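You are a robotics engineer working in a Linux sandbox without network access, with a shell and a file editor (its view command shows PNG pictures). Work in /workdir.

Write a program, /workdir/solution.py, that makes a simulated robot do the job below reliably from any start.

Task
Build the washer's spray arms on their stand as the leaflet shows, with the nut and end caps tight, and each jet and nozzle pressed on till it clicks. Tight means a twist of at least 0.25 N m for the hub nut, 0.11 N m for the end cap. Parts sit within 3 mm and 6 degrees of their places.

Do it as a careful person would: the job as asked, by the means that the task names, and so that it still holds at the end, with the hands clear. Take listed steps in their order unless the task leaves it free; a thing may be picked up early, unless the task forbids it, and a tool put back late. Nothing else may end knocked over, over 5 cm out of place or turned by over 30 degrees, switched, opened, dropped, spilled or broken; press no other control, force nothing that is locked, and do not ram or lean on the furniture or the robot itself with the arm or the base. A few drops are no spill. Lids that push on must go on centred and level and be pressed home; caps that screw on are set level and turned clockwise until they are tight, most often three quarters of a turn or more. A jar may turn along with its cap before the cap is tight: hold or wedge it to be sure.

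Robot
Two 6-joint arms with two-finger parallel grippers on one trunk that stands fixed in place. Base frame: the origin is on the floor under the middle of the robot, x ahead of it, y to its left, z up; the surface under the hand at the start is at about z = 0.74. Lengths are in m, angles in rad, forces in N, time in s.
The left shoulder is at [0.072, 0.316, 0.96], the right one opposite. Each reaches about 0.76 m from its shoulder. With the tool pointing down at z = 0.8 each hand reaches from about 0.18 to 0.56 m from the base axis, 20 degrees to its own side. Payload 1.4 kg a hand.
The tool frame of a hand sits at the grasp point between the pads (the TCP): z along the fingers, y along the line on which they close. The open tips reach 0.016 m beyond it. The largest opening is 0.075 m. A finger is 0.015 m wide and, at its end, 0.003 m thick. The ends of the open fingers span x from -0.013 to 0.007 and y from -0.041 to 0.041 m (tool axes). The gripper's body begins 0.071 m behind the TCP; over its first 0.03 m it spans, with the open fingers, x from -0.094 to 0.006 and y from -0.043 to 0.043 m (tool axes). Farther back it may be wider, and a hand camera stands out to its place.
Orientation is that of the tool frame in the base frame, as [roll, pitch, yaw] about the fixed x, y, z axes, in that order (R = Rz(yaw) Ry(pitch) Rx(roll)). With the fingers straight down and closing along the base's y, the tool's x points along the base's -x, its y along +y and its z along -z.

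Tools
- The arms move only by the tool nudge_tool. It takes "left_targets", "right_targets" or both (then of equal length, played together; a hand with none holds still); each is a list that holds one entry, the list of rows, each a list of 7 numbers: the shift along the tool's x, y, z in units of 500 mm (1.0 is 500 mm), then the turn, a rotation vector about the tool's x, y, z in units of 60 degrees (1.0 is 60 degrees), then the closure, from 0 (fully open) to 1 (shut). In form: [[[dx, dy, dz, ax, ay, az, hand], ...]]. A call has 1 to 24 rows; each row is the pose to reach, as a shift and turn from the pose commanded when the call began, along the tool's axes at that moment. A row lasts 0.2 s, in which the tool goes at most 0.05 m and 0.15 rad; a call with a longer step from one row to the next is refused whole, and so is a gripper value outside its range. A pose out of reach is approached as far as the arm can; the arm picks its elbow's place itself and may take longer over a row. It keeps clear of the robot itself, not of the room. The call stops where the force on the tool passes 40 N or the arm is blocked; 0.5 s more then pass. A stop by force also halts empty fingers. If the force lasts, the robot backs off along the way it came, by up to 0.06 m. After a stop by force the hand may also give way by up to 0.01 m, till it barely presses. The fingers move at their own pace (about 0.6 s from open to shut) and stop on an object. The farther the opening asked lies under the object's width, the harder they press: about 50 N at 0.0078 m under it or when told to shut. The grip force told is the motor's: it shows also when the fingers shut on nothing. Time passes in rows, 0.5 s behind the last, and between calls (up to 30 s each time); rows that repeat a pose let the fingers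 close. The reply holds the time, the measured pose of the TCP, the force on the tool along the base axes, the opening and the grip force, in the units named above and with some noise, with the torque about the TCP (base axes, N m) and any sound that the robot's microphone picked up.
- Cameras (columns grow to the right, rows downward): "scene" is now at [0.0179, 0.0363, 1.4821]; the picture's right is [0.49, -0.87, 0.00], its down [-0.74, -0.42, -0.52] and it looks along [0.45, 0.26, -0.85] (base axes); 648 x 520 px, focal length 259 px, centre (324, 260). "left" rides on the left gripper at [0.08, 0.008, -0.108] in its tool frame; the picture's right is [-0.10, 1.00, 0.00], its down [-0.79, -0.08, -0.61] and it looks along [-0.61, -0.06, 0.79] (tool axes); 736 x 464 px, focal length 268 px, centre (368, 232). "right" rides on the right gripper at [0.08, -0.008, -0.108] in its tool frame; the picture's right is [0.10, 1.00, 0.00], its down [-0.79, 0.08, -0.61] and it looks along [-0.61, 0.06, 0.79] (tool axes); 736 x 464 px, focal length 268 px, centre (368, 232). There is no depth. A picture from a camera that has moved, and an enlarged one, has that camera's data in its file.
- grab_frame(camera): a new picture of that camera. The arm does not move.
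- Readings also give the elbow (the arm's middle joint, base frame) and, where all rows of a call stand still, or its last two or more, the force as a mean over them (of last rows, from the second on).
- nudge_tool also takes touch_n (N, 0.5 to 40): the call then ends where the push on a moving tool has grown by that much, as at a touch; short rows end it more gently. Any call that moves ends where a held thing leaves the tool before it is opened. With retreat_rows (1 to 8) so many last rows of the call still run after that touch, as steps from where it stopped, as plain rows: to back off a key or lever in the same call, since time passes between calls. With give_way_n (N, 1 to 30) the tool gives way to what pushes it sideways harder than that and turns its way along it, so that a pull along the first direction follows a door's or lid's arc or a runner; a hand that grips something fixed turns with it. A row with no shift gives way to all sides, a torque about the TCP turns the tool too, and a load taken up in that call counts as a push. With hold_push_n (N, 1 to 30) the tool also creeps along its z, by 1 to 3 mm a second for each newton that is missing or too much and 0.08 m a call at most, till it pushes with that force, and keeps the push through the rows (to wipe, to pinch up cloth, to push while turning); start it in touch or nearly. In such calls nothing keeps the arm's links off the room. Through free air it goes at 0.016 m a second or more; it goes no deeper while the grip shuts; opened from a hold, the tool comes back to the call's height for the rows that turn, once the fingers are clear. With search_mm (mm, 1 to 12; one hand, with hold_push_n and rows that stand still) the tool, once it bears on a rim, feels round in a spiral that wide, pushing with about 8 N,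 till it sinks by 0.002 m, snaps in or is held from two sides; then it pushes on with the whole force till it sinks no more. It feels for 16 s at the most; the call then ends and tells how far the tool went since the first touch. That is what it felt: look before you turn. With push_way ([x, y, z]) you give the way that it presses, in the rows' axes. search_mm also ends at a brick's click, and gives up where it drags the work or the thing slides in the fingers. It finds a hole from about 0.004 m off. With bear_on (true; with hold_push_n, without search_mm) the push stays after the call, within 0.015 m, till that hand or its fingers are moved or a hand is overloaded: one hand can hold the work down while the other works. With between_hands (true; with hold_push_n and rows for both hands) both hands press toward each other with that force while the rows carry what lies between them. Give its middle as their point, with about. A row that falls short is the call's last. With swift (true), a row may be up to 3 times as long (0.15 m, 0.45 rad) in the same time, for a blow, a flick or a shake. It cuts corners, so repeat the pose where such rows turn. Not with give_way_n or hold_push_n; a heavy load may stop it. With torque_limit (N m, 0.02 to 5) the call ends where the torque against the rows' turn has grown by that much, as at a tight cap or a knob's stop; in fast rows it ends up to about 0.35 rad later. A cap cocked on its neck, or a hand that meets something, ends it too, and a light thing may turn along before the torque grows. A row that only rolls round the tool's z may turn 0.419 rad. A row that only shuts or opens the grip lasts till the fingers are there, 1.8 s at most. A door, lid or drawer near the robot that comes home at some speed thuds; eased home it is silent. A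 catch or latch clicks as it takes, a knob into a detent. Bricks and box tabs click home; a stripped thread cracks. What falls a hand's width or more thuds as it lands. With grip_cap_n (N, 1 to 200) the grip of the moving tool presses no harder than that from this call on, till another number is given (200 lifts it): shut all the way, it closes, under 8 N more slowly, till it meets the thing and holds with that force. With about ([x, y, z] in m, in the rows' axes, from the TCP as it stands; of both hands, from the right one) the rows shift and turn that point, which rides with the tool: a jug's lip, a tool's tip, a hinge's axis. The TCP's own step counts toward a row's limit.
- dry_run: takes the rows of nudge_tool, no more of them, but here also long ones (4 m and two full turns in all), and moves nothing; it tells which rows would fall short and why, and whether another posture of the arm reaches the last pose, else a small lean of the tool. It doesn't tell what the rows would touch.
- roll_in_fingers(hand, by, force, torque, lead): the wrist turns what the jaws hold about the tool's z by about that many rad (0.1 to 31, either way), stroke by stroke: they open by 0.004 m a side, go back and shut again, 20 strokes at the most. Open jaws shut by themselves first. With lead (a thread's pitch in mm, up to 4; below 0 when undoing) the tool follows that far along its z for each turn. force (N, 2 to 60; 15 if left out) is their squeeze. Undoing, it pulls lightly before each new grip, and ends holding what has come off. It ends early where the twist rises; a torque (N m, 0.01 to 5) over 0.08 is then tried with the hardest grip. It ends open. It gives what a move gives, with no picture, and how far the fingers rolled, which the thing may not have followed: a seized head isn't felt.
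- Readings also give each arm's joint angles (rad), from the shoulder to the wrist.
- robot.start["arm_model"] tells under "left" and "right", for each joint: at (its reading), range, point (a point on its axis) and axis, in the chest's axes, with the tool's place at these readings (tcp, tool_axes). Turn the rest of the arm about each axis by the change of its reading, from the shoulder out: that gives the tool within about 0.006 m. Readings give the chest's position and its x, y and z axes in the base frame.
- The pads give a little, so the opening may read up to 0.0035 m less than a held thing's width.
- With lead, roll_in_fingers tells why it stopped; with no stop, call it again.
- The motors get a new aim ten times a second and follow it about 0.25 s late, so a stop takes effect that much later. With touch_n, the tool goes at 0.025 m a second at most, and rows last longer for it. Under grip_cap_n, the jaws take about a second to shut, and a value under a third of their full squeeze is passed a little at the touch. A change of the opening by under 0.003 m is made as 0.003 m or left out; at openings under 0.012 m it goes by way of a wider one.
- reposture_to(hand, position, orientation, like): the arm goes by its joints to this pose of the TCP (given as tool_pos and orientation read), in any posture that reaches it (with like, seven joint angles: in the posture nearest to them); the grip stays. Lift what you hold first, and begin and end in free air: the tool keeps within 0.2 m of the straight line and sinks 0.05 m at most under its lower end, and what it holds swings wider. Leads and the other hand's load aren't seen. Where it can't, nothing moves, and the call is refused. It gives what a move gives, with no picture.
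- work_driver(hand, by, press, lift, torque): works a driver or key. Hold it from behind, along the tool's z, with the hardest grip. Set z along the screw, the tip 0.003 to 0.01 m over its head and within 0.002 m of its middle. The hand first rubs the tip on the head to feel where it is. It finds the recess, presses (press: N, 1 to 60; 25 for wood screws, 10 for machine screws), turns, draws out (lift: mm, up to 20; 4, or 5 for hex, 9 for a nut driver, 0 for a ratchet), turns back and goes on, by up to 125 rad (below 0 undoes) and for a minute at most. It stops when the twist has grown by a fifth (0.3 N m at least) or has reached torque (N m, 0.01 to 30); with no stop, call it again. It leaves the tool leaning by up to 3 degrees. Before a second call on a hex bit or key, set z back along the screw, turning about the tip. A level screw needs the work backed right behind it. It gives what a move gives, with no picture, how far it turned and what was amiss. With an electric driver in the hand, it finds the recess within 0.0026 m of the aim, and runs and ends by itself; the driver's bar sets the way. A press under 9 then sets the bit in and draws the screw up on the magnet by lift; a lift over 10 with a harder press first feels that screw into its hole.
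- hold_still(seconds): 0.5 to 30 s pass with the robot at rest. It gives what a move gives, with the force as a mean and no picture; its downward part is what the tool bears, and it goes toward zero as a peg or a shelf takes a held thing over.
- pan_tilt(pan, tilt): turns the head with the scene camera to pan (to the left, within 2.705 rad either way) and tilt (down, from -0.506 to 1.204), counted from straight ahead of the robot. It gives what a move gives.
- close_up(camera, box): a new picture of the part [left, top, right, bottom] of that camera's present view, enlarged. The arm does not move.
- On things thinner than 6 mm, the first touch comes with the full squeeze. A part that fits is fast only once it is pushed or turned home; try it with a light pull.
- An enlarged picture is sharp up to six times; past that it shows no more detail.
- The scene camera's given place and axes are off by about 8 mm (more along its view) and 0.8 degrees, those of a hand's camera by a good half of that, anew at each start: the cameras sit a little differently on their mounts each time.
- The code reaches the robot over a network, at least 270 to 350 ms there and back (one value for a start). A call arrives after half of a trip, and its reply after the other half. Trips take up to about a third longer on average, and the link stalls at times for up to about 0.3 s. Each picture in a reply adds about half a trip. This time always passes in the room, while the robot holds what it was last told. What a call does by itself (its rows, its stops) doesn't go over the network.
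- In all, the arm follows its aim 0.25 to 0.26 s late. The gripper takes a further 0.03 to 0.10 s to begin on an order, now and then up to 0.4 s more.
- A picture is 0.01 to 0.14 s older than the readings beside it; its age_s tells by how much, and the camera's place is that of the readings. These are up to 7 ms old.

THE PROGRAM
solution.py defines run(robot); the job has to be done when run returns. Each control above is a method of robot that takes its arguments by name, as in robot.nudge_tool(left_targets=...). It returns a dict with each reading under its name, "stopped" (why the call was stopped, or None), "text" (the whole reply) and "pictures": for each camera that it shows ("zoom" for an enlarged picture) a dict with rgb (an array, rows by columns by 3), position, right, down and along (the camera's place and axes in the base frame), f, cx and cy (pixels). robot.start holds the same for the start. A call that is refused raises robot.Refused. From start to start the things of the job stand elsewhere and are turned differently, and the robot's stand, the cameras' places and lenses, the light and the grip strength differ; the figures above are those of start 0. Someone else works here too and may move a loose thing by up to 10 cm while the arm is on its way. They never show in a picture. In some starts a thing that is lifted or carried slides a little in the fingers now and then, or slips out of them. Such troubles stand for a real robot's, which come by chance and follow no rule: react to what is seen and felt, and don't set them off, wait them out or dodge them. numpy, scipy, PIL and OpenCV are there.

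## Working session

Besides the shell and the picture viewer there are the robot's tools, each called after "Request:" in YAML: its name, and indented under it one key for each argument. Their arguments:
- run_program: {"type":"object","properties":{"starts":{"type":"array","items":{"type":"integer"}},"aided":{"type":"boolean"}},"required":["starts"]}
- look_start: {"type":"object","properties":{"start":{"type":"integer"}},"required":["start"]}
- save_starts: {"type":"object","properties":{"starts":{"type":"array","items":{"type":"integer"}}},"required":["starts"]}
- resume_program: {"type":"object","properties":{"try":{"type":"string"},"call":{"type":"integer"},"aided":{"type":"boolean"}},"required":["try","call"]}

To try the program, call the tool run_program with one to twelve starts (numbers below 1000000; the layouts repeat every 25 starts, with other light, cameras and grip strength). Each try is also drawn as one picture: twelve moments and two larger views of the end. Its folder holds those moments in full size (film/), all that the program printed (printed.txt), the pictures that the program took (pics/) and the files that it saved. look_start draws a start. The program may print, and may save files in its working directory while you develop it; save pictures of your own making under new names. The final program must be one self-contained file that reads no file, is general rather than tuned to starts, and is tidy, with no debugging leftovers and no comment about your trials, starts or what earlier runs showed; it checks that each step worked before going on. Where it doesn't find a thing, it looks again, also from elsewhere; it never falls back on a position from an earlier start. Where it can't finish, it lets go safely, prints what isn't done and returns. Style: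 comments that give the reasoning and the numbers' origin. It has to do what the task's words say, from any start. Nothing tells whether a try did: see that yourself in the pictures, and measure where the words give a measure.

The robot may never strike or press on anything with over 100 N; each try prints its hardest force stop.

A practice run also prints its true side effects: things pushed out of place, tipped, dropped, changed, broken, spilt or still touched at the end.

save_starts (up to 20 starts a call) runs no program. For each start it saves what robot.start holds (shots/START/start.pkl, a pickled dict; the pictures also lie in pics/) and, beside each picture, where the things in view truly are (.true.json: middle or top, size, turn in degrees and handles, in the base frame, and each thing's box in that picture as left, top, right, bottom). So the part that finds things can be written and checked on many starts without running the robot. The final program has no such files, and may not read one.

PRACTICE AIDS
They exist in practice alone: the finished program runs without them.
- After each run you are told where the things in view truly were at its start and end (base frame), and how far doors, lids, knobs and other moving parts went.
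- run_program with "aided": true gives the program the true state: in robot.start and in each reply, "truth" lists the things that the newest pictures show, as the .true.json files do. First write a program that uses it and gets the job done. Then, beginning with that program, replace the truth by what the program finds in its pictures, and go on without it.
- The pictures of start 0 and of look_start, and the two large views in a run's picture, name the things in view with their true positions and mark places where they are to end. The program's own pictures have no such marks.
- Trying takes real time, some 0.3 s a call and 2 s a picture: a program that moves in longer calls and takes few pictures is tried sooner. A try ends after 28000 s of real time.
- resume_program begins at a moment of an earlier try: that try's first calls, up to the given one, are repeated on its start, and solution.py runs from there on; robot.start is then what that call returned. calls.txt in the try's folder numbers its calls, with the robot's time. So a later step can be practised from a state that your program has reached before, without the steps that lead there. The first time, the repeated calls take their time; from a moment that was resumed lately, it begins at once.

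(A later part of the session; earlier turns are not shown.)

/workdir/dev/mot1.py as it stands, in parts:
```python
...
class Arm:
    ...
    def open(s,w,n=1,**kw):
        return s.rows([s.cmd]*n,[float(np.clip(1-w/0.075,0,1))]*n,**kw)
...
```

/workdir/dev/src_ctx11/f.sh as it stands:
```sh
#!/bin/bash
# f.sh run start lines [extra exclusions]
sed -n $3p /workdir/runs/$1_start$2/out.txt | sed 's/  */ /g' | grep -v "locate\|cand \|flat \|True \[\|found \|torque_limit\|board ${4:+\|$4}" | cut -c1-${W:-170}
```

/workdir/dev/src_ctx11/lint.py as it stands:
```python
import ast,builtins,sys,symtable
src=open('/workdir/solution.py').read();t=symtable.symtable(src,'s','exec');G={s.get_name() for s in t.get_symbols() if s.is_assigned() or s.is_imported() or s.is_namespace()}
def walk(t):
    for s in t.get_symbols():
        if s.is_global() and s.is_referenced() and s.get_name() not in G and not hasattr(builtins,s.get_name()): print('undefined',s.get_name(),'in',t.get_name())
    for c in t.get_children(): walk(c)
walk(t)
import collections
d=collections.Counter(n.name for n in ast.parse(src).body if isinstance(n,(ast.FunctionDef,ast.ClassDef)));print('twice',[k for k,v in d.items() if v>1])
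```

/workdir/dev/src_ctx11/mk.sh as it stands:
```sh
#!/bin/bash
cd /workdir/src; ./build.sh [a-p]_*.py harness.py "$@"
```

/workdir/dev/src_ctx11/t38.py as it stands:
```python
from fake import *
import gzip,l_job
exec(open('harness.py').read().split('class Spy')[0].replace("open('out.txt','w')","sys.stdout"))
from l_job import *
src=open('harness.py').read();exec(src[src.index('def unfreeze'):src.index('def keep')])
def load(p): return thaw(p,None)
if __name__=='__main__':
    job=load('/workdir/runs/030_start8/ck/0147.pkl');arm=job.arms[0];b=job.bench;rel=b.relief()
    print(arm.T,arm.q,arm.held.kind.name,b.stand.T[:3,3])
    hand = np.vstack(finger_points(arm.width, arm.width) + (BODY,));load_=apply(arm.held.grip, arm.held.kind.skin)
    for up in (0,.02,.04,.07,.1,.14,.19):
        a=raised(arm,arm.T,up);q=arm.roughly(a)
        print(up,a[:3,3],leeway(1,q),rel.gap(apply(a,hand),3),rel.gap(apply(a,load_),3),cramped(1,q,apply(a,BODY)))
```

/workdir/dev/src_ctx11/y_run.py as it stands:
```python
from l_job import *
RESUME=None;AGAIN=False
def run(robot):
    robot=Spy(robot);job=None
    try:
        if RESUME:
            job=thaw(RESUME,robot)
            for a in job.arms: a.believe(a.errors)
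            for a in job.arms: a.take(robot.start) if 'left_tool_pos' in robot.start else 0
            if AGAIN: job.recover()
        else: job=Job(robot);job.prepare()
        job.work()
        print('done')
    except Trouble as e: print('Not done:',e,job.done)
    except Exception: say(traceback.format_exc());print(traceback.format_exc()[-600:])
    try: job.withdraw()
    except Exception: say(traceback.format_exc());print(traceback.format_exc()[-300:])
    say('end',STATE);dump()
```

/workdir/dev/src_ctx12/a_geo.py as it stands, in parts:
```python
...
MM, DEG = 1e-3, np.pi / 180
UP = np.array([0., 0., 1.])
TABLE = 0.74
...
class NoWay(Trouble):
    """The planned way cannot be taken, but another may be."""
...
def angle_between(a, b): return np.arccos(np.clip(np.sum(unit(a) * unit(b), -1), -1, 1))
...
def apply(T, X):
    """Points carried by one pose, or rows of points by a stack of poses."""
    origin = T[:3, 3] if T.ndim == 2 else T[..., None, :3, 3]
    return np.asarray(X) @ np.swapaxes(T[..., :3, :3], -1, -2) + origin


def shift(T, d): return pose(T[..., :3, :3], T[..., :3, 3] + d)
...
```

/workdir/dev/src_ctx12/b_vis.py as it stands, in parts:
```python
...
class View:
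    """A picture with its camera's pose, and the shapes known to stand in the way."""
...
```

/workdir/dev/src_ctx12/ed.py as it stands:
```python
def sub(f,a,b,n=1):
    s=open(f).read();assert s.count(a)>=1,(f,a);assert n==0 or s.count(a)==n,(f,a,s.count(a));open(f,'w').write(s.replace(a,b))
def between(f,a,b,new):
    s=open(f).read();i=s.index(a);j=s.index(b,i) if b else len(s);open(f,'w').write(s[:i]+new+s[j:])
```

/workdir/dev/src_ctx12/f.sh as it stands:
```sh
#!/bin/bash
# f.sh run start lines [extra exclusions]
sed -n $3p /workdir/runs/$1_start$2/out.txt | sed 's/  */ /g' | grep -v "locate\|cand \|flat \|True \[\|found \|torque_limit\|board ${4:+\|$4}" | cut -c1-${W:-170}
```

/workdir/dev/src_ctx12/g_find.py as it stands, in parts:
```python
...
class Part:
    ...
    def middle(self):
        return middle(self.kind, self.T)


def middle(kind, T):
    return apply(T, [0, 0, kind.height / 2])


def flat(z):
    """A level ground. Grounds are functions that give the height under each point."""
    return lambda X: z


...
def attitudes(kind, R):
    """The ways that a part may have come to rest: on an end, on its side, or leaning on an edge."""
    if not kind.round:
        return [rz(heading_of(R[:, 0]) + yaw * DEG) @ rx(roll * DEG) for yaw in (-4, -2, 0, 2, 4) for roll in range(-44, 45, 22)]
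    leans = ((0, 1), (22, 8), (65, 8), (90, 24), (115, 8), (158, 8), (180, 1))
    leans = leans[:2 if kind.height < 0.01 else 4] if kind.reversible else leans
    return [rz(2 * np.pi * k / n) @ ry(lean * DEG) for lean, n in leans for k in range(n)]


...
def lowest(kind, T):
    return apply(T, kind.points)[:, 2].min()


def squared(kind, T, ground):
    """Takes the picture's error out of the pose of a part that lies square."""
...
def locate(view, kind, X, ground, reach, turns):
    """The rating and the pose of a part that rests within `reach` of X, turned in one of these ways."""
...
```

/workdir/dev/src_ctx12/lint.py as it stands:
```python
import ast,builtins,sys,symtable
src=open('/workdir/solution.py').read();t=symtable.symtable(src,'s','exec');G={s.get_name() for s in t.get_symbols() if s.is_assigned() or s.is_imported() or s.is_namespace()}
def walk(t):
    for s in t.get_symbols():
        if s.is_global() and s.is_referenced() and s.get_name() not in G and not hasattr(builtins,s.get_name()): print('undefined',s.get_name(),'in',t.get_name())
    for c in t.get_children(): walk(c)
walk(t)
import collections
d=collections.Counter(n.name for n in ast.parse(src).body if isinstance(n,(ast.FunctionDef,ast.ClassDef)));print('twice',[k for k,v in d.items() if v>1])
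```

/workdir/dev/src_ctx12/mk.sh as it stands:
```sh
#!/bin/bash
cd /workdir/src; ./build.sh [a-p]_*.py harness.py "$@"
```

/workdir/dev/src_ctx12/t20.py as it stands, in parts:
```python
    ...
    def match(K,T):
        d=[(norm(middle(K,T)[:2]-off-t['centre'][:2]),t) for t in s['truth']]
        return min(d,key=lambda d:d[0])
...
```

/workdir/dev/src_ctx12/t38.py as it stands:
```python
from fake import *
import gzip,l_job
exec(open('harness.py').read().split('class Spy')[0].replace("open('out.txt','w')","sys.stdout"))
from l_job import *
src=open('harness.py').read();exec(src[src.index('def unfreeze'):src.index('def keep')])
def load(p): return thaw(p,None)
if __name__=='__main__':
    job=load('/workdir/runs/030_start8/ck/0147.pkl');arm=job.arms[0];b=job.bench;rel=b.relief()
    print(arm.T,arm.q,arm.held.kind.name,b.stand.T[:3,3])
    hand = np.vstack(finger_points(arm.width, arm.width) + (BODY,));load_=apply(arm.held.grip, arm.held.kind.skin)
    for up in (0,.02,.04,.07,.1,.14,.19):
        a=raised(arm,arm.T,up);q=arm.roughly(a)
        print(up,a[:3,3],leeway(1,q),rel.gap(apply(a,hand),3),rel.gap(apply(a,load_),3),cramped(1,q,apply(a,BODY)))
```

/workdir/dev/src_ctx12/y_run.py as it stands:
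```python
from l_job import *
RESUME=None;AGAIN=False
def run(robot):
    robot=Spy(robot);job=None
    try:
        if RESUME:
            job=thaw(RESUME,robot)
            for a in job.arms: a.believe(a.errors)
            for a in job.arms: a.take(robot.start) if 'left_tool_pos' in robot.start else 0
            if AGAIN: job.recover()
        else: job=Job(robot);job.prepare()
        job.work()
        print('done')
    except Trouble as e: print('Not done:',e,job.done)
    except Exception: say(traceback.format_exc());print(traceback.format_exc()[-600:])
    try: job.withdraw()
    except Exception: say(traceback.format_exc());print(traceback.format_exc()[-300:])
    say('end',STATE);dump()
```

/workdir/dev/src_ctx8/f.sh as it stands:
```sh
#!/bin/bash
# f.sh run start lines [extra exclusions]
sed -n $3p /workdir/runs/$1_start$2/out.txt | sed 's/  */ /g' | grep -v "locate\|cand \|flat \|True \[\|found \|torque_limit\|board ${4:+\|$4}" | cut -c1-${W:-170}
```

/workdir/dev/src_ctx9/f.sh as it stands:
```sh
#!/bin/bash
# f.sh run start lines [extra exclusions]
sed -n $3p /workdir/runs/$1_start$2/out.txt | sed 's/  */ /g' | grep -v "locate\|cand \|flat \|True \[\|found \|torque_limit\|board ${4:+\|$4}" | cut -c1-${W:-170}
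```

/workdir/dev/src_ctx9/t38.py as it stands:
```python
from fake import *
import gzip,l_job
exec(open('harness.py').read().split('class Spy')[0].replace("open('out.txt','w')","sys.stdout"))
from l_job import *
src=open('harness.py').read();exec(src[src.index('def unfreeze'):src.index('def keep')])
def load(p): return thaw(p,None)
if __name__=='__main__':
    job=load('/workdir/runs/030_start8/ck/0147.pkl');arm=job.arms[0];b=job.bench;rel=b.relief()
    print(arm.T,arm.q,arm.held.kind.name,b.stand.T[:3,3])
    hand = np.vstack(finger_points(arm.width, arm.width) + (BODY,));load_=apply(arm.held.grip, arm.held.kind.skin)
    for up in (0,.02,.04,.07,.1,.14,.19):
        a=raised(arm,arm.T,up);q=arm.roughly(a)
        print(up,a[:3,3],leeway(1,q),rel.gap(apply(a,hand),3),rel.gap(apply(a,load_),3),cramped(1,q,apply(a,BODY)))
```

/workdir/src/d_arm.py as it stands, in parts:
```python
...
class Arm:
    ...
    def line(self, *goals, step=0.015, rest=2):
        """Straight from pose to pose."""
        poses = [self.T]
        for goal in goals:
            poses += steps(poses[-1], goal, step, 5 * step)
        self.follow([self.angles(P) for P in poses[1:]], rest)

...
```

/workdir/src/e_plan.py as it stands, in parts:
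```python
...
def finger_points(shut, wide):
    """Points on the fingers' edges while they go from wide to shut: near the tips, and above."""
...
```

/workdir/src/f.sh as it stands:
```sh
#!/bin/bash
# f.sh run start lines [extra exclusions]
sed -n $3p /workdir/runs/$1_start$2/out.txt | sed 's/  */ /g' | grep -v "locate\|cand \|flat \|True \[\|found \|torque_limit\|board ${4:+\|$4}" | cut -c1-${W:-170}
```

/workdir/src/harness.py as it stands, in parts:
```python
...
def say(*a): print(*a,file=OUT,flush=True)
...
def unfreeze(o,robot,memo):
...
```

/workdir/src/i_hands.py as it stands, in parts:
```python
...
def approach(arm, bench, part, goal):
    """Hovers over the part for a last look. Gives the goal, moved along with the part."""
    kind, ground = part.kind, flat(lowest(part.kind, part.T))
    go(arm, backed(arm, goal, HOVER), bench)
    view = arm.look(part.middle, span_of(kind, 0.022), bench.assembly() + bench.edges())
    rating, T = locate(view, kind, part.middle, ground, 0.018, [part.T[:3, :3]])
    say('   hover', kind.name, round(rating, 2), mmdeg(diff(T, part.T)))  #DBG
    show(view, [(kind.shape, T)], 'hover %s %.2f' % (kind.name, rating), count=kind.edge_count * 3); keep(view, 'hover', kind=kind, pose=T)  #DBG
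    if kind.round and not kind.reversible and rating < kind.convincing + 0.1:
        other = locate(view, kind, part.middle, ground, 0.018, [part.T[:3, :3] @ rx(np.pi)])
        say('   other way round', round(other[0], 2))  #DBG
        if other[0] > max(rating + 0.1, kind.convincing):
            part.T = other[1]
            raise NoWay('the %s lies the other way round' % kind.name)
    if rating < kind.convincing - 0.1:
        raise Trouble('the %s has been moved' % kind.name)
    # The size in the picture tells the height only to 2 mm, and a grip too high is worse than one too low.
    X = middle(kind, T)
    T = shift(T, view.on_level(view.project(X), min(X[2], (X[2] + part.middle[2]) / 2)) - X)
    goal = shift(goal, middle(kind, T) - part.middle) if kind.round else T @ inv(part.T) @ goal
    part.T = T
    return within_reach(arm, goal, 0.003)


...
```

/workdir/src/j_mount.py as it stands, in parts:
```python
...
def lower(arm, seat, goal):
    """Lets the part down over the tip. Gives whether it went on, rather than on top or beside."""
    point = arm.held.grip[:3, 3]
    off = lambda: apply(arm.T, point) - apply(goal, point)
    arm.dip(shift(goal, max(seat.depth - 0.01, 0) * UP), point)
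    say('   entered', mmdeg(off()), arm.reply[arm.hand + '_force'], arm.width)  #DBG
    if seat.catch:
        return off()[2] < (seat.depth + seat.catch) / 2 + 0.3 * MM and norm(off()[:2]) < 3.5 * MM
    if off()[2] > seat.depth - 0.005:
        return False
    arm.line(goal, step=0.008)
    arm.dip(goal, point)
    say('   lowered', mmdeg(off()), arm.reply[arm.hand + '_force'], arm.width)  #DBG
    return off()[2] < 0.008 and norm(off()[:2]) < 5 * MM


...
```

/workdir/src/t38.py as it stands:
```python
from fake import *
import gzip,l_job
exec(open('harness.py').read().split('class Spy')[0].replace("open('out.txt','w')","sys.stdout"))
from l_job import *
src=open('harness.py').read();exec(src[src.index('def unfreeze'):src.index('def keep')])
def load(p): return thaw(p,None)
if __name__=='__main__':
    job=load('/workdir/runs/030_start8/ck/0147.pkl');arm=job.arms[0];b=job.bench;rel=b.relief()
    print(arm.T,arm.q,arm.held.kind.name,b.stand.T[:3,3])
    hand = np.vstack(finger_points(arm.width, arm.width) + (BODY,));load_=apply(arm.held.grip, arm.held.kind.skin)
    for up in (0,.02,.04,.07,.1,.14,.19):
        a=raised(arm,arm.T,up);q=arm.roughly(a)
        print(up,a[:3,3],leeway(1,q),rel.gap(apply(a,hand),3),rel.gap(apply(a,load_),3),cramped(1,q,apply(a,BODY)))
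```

View /workdir/pics/a.png

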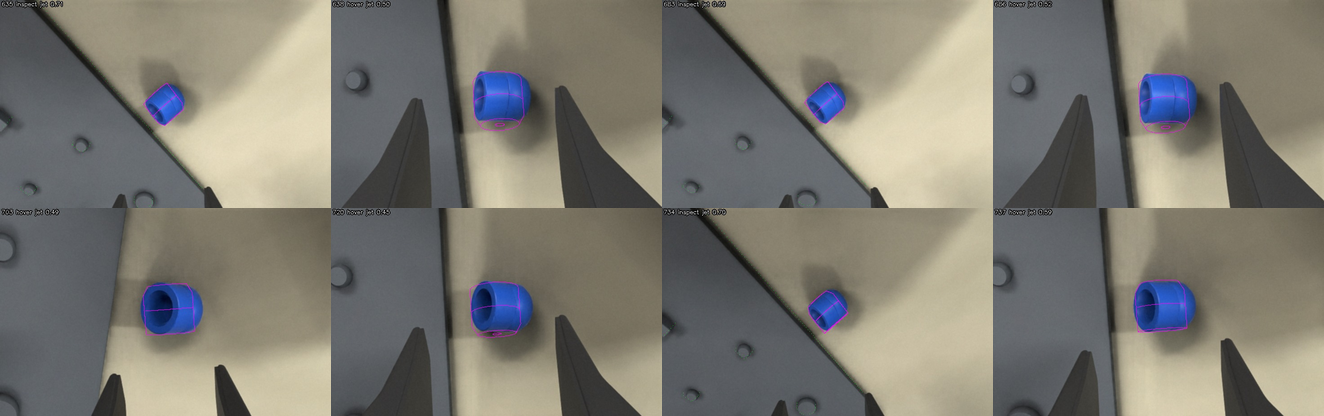

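```bash
cd /workdir/src; cat > /tmp/e.py <<'EOF'
from ed import *
sub('g_find.py','(115, 8), (158, 8)','(120, 16), (158, 8)')
sub('g_find.py','''"""The ways that a part may have come to rest: on an end, on its side, or leaning on an edge."""''','''"""The ways that a part may have come to rest: on an end, on its side, on its chamfer, or leaning on an edge."""''')
between('i_hands.py','    if kind.round and not kind.reversible and rating','    if rating < kind.convincing - 0.1:','''    if kind.round and not kind.reversible and rating < kind.convincing + 0.1:
        other = locate(view, kind, part.middle, ground, 0.018, attitudes(kind, None))
        say('   other way round', round(other[0], 2))  #DBG
        if other[0] > max(rating + 0.1, kind.convincing) and angle_between(other[1][:3, 2], T[:3, 2]) > 20 * DEG:
            part.T = squared(kind, other[1], ground)
            raise NoWay('the %s lies otherwise than it seemed' % kind.name)
''')
EOF
PYTHONPATH=. python /tmp/e.py
cat > t70.py <<'EOF'
from t38 import *
import glob,g_find
g_find.say=lambda *a:None
def lv(p):
    d=unfreeze(pickle.load(open(p,'rb')),None,{});d['view']=View(cv2.imdecode(d['image'],1).astype(np.float32),d['f'],d['centre'],d['T']);return d
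for n in '0635_inspect 0638_hover 0683_inspect 0686_hover 0700_inspect 0703_hover 0717_inspect 0720_hover 0734_inspect 0737_hover'.split():
    d=lv('/workdir/runs/037_start6/views/%s.pkl'%n);k=d['kind']
    r,T=locate(d['view'],k,middle(k,d['pose']),flat(TABLE),.016,attitudes(k,None));print(n,round(r,2),T[:3,2],round(angle_between(T[:3,2],UP)/DEG))
EOF
python t70.py
```

```text
0635_inspect 0.79 [-0.6795 -0.5    -0.5369] 122
0638_hover 0.79 [ 0.5845 -0.8112  0.0151] 89
0683_inspect 0.8 [-0.6824 -0.4866 -0.5455] 123
0686_hover 0.78 [ 0.581  -0.8136  0.0223] 89
0700_inspect 0.78 [-0.6821 -0.4974 -0.5361] 122
0703_hover 0.85 [-0.683  -0.5121 -0.5209] 121
0717_inspect 0.78 [-0.6811 -0.4986 -0.5362] 122
0720_hover 0.67 [ 0.6204 -0.7824 -0.054 ] 93
0734_inspect 0.8 [-0.6797 -0.4998 -0.5368] 122
0737_hover 0.72 [0.6917 0.7211 0.0392] 88
```

```bash
cd /workdir/src; cat > t71.py <<'EOF'
from t38 import *
import glob,g_find,re
g_find.say=lambda *a:None
def lv(p):
    d=unfreeze(pickle.load(open(p,'rb')),None,{});d['view']=View(cv2.imdecode(d['image'],1).astype(np.float32),d['f'],d['centre'],d['T']);return d
n=0
for p in sorted(glob.glob('/workdir/runs/03[3-7]_start*/dbg/*hover*')):
    m=re.match(r'(.*)/dbg/(\d+)_\d+_hover_(.*)_(\d\.\d+)',p)
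    if not m or m[3] not in('jet','nozzle','end_cap','hub_nut'): continue
    n+=1
    if float(m[4])>.75: continue
    d=lv('%s/views/%s_hover.pkl'%(m[1],m[2]));k=d['kind']
    r,T=locate(d['view'],k,middle(k,d['pose']),flat(lowest(k,d['pose'])),.018,attitudes(k,None));print(m[1][14:],m[2],m[3],m[4],round(r,2),'lean',round(angle_between(d['pose'][:3,2],UP)/DEG),round(angle_between(T[:3,2],UP)/DEG),'diff',round(angle_between(T[:3,2],d['pose'][:3,2])/DEG))
print(n)
EOF
python t71.py
```

```text
033_start4 0841 nozzle 0.52 0.67 lean 92 89 diff 176
033_start4 0858 nozzle 0.47 0.72 lean 91 89 diff 176
033_start4 0876 nozzle 0.69 0.7 lean 90 89 diff 1
033_start4 0900 nozzle 0.69 0.71 lean 89 91 diff 4
033_start5 0274 hub_nut 0.71 0.73 lean 0 0 diff 0
035_start11 0533 jet 0.03 0.12 lean 0 115 diff 115
035_start16 0647 jet 0.72 0.71 lean 89 89 diff 0
035_start7 0265 hub_nut 0.75 0.75 lean 0 0 diff 0
035_start9 0278 hub_nut 0.72 0.75 lean 0 5 diff 5
035_start9 0569 jet 0.00 0.18 lean 0 91 diff 91
035_start9 0676 jet 0.67 0.7 lean 89 87 diff 2
036_start18 0299 hub_nut 0.73 0.76 lean 0 0 diff 0
036_start18 0422 end_cap 0.75 0.77 lean 0 0 diff 0
036_start19 0279 hub_nut 0.73 0.77 lean 0 0 diff 0
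036_start31 0315 hub_nut 0.75 0.76 lean 0 0 diff 0
036_start33 0296 hub_nut 0.75 0.78 lean 1 1 diff 0
036_start33 0740 jet 0.29 0.33 lean 7 178 diff 174
036_start39 0359 hub_nut 0.75 0.79 lean 0 0 diff 0
037_start27 0079 hub_nut 0.71 0.73 lean 0 0 diff 0
037_start27 0306 hub_nut 0.68 0.74 lean 1 1 diff 0
037_start28 0280 hub_nut 0.74 0.77 lean 0 0 diff 0
037_start29 0863 nozzle 0.66 0.66 lean 90 90 diff 3
037_start29 0871 nozzle 0.66 0.63 lean 89 89 diff 0
037_start29 0889 nozzle 0.67 0.64 lean 89 89 diff 2
037_start29 0921 nozzle 0.73 0.73 lean 89 89 diff 0
037_start29 0932 nozzle 0.74 0.74 lean 90 89 diff 0
037_start29 0940 nozzle 0.73 0.75 lean 89 90 diff 1
037_start31 0703 jet 0.61 0.79 lean 96 122 diff 91
037_start6 0638 jet 0.50 0.79 lean 70 89 diff 155
037_start6 0686 jet 0.52 0.78 lean 71 89 diff 156
037_start6 0703 jet 0.49 0.85 lean 111 121 diff 95
037_start6 0720 jet 0.45 0.65 lean 71 92 diff 161
037_start6 0737 jet 0.59 0.72 lean 110 92 diff 87
310
```

```bash
cd /workdir/src; ls /workdir/runs/037_start27/ck | tr '\n' ' '; sed -i "s#^RESUME=.*#RESUME='/workdir/runs/037_start29/ck/0858.pkl';AGAIN=False#" y_run.py; ./mk.sh y_run.py; python lint.py
```

```text
0071.pkl 0143.pkl 0173.pkl 0200.pkl 0234.pkl 0269.pkl 0299.pkl 0421.pkl 0466.pkl 0482.pkl 0584.pkl 0668.pkl 0791.pkl 0805.pkl 0880.pkl 0999.pkl 1013.pkl 1027.pkl twice []
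```

Request:
resume_program:
  try: "037_start29"
  call: 858
  aided: true

```text
start 29: the program ran to its end; ended at 2038 s after 92 calls; force stops 0; side effects: none; picture: runs/039_start29/film.png
truly, at the start (base frame, m): arm stand middle [0.537, 0.11, 0.802], turned 27.0 degrees; bearing ring middle [0.712, 0.448, 0.752], turned -75.0 degrees; wash arm middle [0.491, 0.304, 0.767], turned 0.0 degrees; arm spacer middle [0.683, -0.279, 0.757], turned -114.0 degrees; rinse arm middle [0.545, -0.12, 0.768], turned 0.0 degrees; thrust washer middle [0.505, -0.25, 0.76], turned -90.0 degrees; hub nut middle [0.345, -0.274, 0.75], turned -2.0 degrees; end cap middle [0.41, 0.47, 0.757], turned -90.0 degrees; end cap middle [0.475, 0.47, 0.757], turned -90.0 degrees; wash jet middle [0.399, 0.386, 0.757], turned 112.0 degrees; wash jet middle [0.47, 0.405, 0.757], turned -90.0 degrees; wash jet middle [0.477, 0.367, 0.757], turned 124.0 degrees; wash jet middle [0.59, 0.502, 0.757], turned 93.0 degrees; rinse nozzle middle [0.445, -0.049, 0.749], turned 141.0 degrees; rinse nozzle middle [0.49, -0.19, 0.757], turned 47.0 degrees; rinse nozzle middle [0.544, -0.197, 0.757], turned -78.0 degrees
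truly, at the end (base frame, m): arm stand middle [0.366, 0.119, 0.802], turned 44.0 degrees; wash arm middle [0.366, 0.119, 0.804], turned -139.0 degrees; arm spacer middle [0.366, 0.118, 0.818], turned -70.0 degrees; rinse arm middle [0.366, 0.119, 0.838], turned 131.0 degrees; hub nut middle [0.366, 0.119, 0.855], turned -96.0 degrees; end cap middle [0.252, 0.019, 0.819], turned -166.0 degrees; end cap middle [0.48, 0.219, 0.818], turned 176.0 degrees; wash jet middle [0.292, 0.054, 0.818], turned -15.0 degrees; wash jet middle [0.405, 0.153, 0.818], turned -23.0 degrees; wash jet middle [0.327, 0.085, 0.818], turned -55.0 degrees; wash jet middle [0.44, 0.184, 0.818], turned 86.0 degrees; rinse nozzle middle [0.444, 0.03, 0.851], turned -129.0 degrees; rinse nozzle middle [0.407, 0.072, 0.851], turned 77.0 degrees; rinse nozzle middle [0.325, 0.165, 0.851], turned -35.0 degrees; rinse nozzle middle [0.288, 0.207, 0.851], turned -78.0 degrees
done
```

```bash
cd /workdir/src; W=150 ./f.sh 039 29 '1,$' "settle\|dip\|bear" | head -24; sed -i "s#^RESUME=.*#RESUME='/workdir/runs/037_start27/ck/0421.pkl';AGAIN=False#" y_run.py; ./mk.sh y_run.py; python lint.py
```

```text
---- seat 15 nozzle
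 inspect nozzle 0.79 [-1.8 4.7 -1.8] [-0.3101 0.9491 0.056 ] ground 0.7383
 snatch 1.0 right tilt 54 askew 1 0.0 [4.6 1.6 4.5]
 hover nozzle 0.85 [ 0.4 -3.2 -0. 1.6 0.9 -1.4]
 shut 0.0169 54.8 [-0.6 0.1 0.1 -0.7 -0. 0.7]
 put [-3.7 -1.6 1.2 -0.6 0.5 0.2]
 inspect nozzle 0.89 [ 1.6 -1.2 -0. ] [-0.8281 0.5577 -0.0575] ground 0.7396
 plan nozzle 12.9 right tilts [18, 10] roomy 0 1 to (array([ 0.34 , -0.211 , 0.7475]), array([-0., -1., 0.]))
 hover nozzle 0.83 [ 0.9 0.1 -0.7 0.2 0.2 1.8]
 shut 0.0139 54.5 [1.3 1.3 2.1 1. 0.5 0.4]
 grip nozzle 0.78 0.92 change [ 0.4 -0.3 0.6 -0.5 -1.9 2.1] middle [ 0.8 0.1 13.9] width 0.0139
 grip nozzle 0.82 0.93 change [-0.1 -0.1 -0.1 0. 0. -0. ] middle [ 0.7 0. 13.8] width 0.0139
 put [-4.5 -2.6 0.6 -0.9 1.4 -0.1]
 inspect nozzle 0.84 [ 3.2 1.3 -0.2] [-0.0284 -0.9996 -0.0062] ground 0.7398
 plan nozzle 7.9 right tilts [35, 50] roomy 1 1 to (array([ 0.34, -0.12, 0.74]), array([0., 0., 1.]))
 hover nozzle 0.85 [-0.4 -1.3 0.7 -0.3 -0. -0.3]
 shut 0.0137 55.3 [ 0.5 1.2 1.3 -2.2 1.6 -0.7]
 grip nozzle 0.67 0.67 change [-1.9 0.2 3.8 -0.1 -3.4 0.2] middle [-1.5 0.2 18.4] width 0.0137
 grip nozzle 0.78 0.92 change [ 2. -0.2 -3.1 0.1 3.7 -0.2] middle [ 0.2 0. 15.8] width 0.0137
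 put [-3.7 -1.2 1.5 -0.4 0.8 0.3]
 inspect nozzle 0.96 [-0.8 -3.4 0.9] [-0.0024 -0.0031 1. ] ground 0.7409
 plan nozzle 4.0 left tilts [20, 20] roomy 1 1 to None
 hover nozzle 0.91 [ 1.2 -0.8 0.2 -0.8 0.3 -0. ]
 shut 0.0137 55.5 [ 0.7 -0.2 0.7 -0.1 -1. -6.7]
twice []
```

Request:
resume_program:
  try: "037_start27"
  call: 421
  aided: true

```text
start 27: the program ran to its end; ended at 1872 s after 467 calls; force stops 0; side effects: none; picture: runs/040_start27/film.png
truly, at the start (base frame, m): arm stand middle [0.504, 0.137, 0.802], turned 114.0 degrees; bearing ring middle [0.653, 0.529, 0.752], turned -105.0 degrees; wash arm middle [0.545, 0.34, 0.772], turned 0.0 degrees; arm spacer middle [0.691, -0.274, 0.757], turned -142.0 degrees; rinse arm middle [0.545, -0.12, 0.768], turned 0.0 degrees; thrust washer middle [0.505, -0.25, 0.76], turned -90.0 degrees; hub nut middle [0.456, -0.03, 0.75], turned 120.0 degrees; end cap middle [0.292, 0.442, 0.75], turned -90.0 degrees; end cap middle [0.475, 0.47, 0.757], turned -90.0 degrees; wash jet middle [0.253, 0.271, 0.749], turned 171.0 degrees; wash jet middle [0.495, 0.389, 0.757], turned -119.0 degrees; wash jet middle [0.53, 0.405, 0.757], turned -90.0 degrees; rinse nozzle middle [0.402, -0.056, 0.749], turned 75.0 degrees; rinse nozzle middle [0.47, -0.18, 0.757], turned -90.0 degrees; rinse nozzle middle [0.53, -0.18, 0.757], turned -90.0 degrees; rinse nozzle middle [0.73, -0.143, 0.747], turned -85.0 degrees
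truly, at the end (base frame, m): arm stand middle [0.369, 0.159, 0.802], turned 109.0 degrees; bearing ring middle [0.369, 0.158, 0.784], turned 131.0 degrees; wash arm middle [0.369, 0.159, 0.804], turned -73.0 degrees; arm spacer middle [0.37, 0.159, 0.818], turned -53.0 degrees; rinse arm middle [0.369, 0.159, 0.838], turned 17.0 degrees; thrust washer middle [0.369, 0.16, 0.843], turned 2.0 degrees; hub nut middle [0.369, 0.159, 0.855], turned 37.0 degrees; end cap middle [0.414, 0.014, 0.818], turned -105.0 degrees; end cap middle [0.324, 0.304, 0.818], turned -83.0 degrees; wash jet middle [0.398, 0.065, 0.818], turned -117.0 degrees; wash jet middle [0.384, 0.109, 0.818], turned -176.0 degrees; wash jet middle [0.354, 0.209, 0.818], turned -104.0 degrees; wash jet middle [0.34, 0.253, 0.818], turned -30.0 degrees; rinse nozzle middle [0.482, 0.194, 0.851], turned 41.0 degrees; rinse nozzle middle [0.428, 0.177, 0.851], turned -48.0 degrees; rinse nozzle middle [0.31, 0.141, 0.851], turned -51.0 degrees
done
```

```bash
cd /workdir/src; grep "stroke\|tight\|mounted\|snatch\| rake " /workdir/runs/040_start27/out.txt | sed 's/  */ /g' | cut -c1-120; W=170 ./f.sh 037 31 '1,$' "settle\|dip\|bear" | grep -B22 -A6 "SETBACK the thrust" | cut -c1-150;  W=170 ./f.sh 037 39 '1,$' "settle\|dip\|bear" | grep -B6 "SETBACK" | cut -c1-150
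```

```text
 tighten right 230
 mounted end cap 0.78 0.76 [-0.2 0.3 7. -0.5 -0.3 0.1] [0.35 0.44 0.48 0.54 0.56 0.56 0.54 0.72 0.78 0.77 0.78 0.72 0.48
 stroke 177 True [-1.2 3. -4.3] [8.6, 7.2, 0.5] [-0.12, 0.05, 0.09] 0.0267
 stroke 177 True [-0.8 3. -1.4] [8.9, 8.0, 1.1] [-0.37, -0.03, 0.1] 0.0267
 stroke 177 True [-0.8 3.4 -2.7] [9.0, 8.2, 0.6] [-0.11, -0.05, 0.1] 0.0267
 stroke 177 True [-0.3 2.5 -1.5] [8.6, 6.9, 1.2] [-0.26, 0.16, 0.1] 0.0267
 stroke 177 True [-0.8 2.1 -0.9] [7.4, 6.2, -0.1] [-0.17, 0.13, 0.13] 0.0267
 stroke 177 True [-1.7 2.3 -2.4] [9.0, 8.0, 0.3] [-0.28, 0.34, 0.2] 0.0271
 stroke 9 False [ 0.1 1. -1.2] [0.0, -0.8, -0.3] [0.15, -0.07, 0.01] 0.0271
 stroke 8 False [ 0.6 1.3 -0.9] [1.7, 1.8, -0.6] [0.15, -0.22, 0.11] 0.0267
 tight 2.99 turns
 tighten left 235
 mounted end cap 0.71 0.72 [ 0. 0.6 7.7 -0.4 0.5 0.3] [0.35 0.39 0.42 0.47 0.49 0.5 0.54 0.68 0.7 0.72 0.73 0.7 0.56 0.3
 stroke 177 True [ 2.9 1.4 -0.2] [3.6, 0.3, 2.9] [-0.11, 0.07, 0.11] 0.0267
 stroke 178 True [ 3.3 1.3 -2.3] [4.6, -0.7, 3.7] [-0.21, 0.07, 0.08] 0.0267
 stroke 178 True [ 3.1 0.2 -1.2] [6.6, 0.9, -0.6] [0.01, 0.09, 0.13] 0.0264
 stroke 178 True [ 3.6 0.1 -1.9] [5.1, -0.1, -0.1] [0.11, 0.1, 0.09] 0.0267
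 stroke 177 True [ 3.7 1.1 -1.2] [5.0, 0.5, -0.1] [-0.12, 0.06, 0.1] 0.0267
 stroke 177 True [ 4.3 1.7 -1.1] [4.0, 0.9, -0.2] [-0.05, -0.1, 0.19] 0.0267
 stroke 25 False [ 3.4 1.4 -0.3] [-0.1, 0.0, -0.2] [0.01, -0.13, -0.04] 0.0267
 stroke 3 False [ 3.6 1.9 -0.8] [0.1, 0.7, 0.3] [0.06, -0.17, -0.06] 0.0267
 tight 3.04 turns
 snatch 0.9 right tilt 52 askew 88 0.2 [4.6 1.1 4.3]
 grip thrust washer 0.8 0.84 change [ 0.1 0.1 0.1 0. -0.1 -0. ] middle [-4.3 -0. 7.7] width 0.0344
 guide [0.63] [0.78] [-0.8 -1. -1.7 -0. -0.2 -0.2] sd [0.2 0.2 0.2 0.2 0.2 0.1]
 post 0.84 [ 0.6 0.2 0.9 0. -0. -0. ]
 entered [-0.1 -0.3 12.2] [-2.3, -0.7, 1.1] 0.0344
 lowered [-0.1 0.1 8.6] [-8.2, -2.8, 13.1] 0.0344
 NOT ON 0
 guide [0.62] [0.74] [ 1.1 0.8 -1. 0.1 0.1 -0.3] sd [0.2 0.2 0.3 0.2 0.2 0.1]
 post 0.83 [ 0.3 -0.2 0.6 0. -0. 0.4]
 grip thrust washer 0.79 0.84 change [-0.1 -0. -0.1 -0. 0. -0. ] middle [-4.5 -0. 7.6] width 0.0344
 guide [0.65] [0.76] [-1.2 -0.1 -1. 0. -0.1 -0.2] sd [0.2 0.2 0.2 0.2 0.2 0.1]
 post 0.72 [ 0.1 -0.1 0.4 -0. -0. 0.5]
 entered [-0. 0.5 11.8] [-3.7, -1.3, 1.7] 0.0344
 lowered [ 0.6 -0.2 8.9] [-7.3, -3.5, 14.4] 0.0344
 NOT ON 1
 guide [0.61] [0.75] [ 0.5 0. -1.3 -0.1 -0.1 -0.3] sd [0.2 0.2 0.3 0.2 0.2 0.1]
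 post 0.84 [ 0.3 -0. 0.5 -0. 0. 0.3]
 grip thrust washer 0.79 0.9 change [-0.1 -0. -0. 0. -0.1 0. ] middle [-4.5 -0.1 7.6] width 0.0344
 guide [0.64] [0.79] [-0.6 0.2 -0.8 -0.1 -0.1 0.1] sd [0.2 0.1 0.2 0.2 0.2 0.1]
 post 0.76 [ 0.1 -0.2 -0.1 0. 0. 0.6]
 entered [ 0.3 0.4 10.9] [-2.8, -1.5, 2.2] 0.0344
 lowered [0.7 0.1 9.4] [-8.2, -3.2, 15.0] 0.0344
 NOT ON 2
SETBACK the thrust washer does not go on [('fill', 2490), ('mount', 1971)]
=== checkpoint setback call 304 t 584
 put [-2.9 -1.4 1. -0.8 0.8 0.2]
 inspect thrust washer 0.86 [ 3.3 4.8 -8.7] [0.0333 0.01 0.9994] ground 0.7374
 plan thrust washer 3.7 left tilts [5, 5] roomy 1 1 to None
 hover thrust washer 0.93 [-1.4 -0.3 -1.6 -0.5 0.7 -0.1]
 shut 0.0344 57.1 [ 0. 0.2 2. -0.2 0.3 -0.6]
 guide [0.78] [0.93] [-0. -0.6 0.2 -0. -0.1 0. ] sd [0.1 0.1 0.1 0. 0.1 0.1]
 mounted wash arm 0.63 0.9 [-0.3 -0.1 -1.2 0.1 -0.2 -0.1] [0.58 0.6 0.62 0.61 0.6 0.56 0.47 0.32 0.21 0.18 0.19 0.16 0.13 0.13 0.15 0.18 0.2 ]
=== checkpoint wash arm call 203 t 423
---- seat 2 spacer
 inspect spacer 0.23 [-2.6 8.9 9.5] [ 0.8959 -0.0032 0.4443] ground 0.7401
 inspect spacer 0.43 [ 0.4 -33.7 1.4] [-0.0064 -0.0394 0.9992] ground 0.7464
SETBACK the spacer is not where it was [('fill', 2489), ('fetch', 2428), ('inspect', 1573)]
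```

```bash
cd /workdir/src; cat > /tmp/e.py <<'EOF'
from ed import *
sub('j_mount.py','''        return False
    arm.line(goal, step=0.008)
''','''        return False
    # Fingertips that reach below the part would meet the seat first; the part drops that last bit.
    tips = apply(goal, finger_points(arm.width, arm.width)[0])
    goal = shift(goal, max(apply(goal, point)[2] - tips[:, 2].min() - 2 * MM, 0) * UP)
    arm.line(goal, step=0.008)
''')
EOF
PYTHONPATH=. python /tmp/e.py; sed -i "s#^RESUME=.*#RESUME=None;AGAIN=False#" y_run.py; ./mk.sh y_run.py; python lint.py; rm -rf ../dev/src_ctx13; mkdir -p ../dev/src_ctx13; cp [a-q]_*.py harness.py y_run.py ../dev/src_ctx13; df -h /workdir | tail -1
```

```text
twice []
/dev/vda        252G   11G   71G  13% /
```

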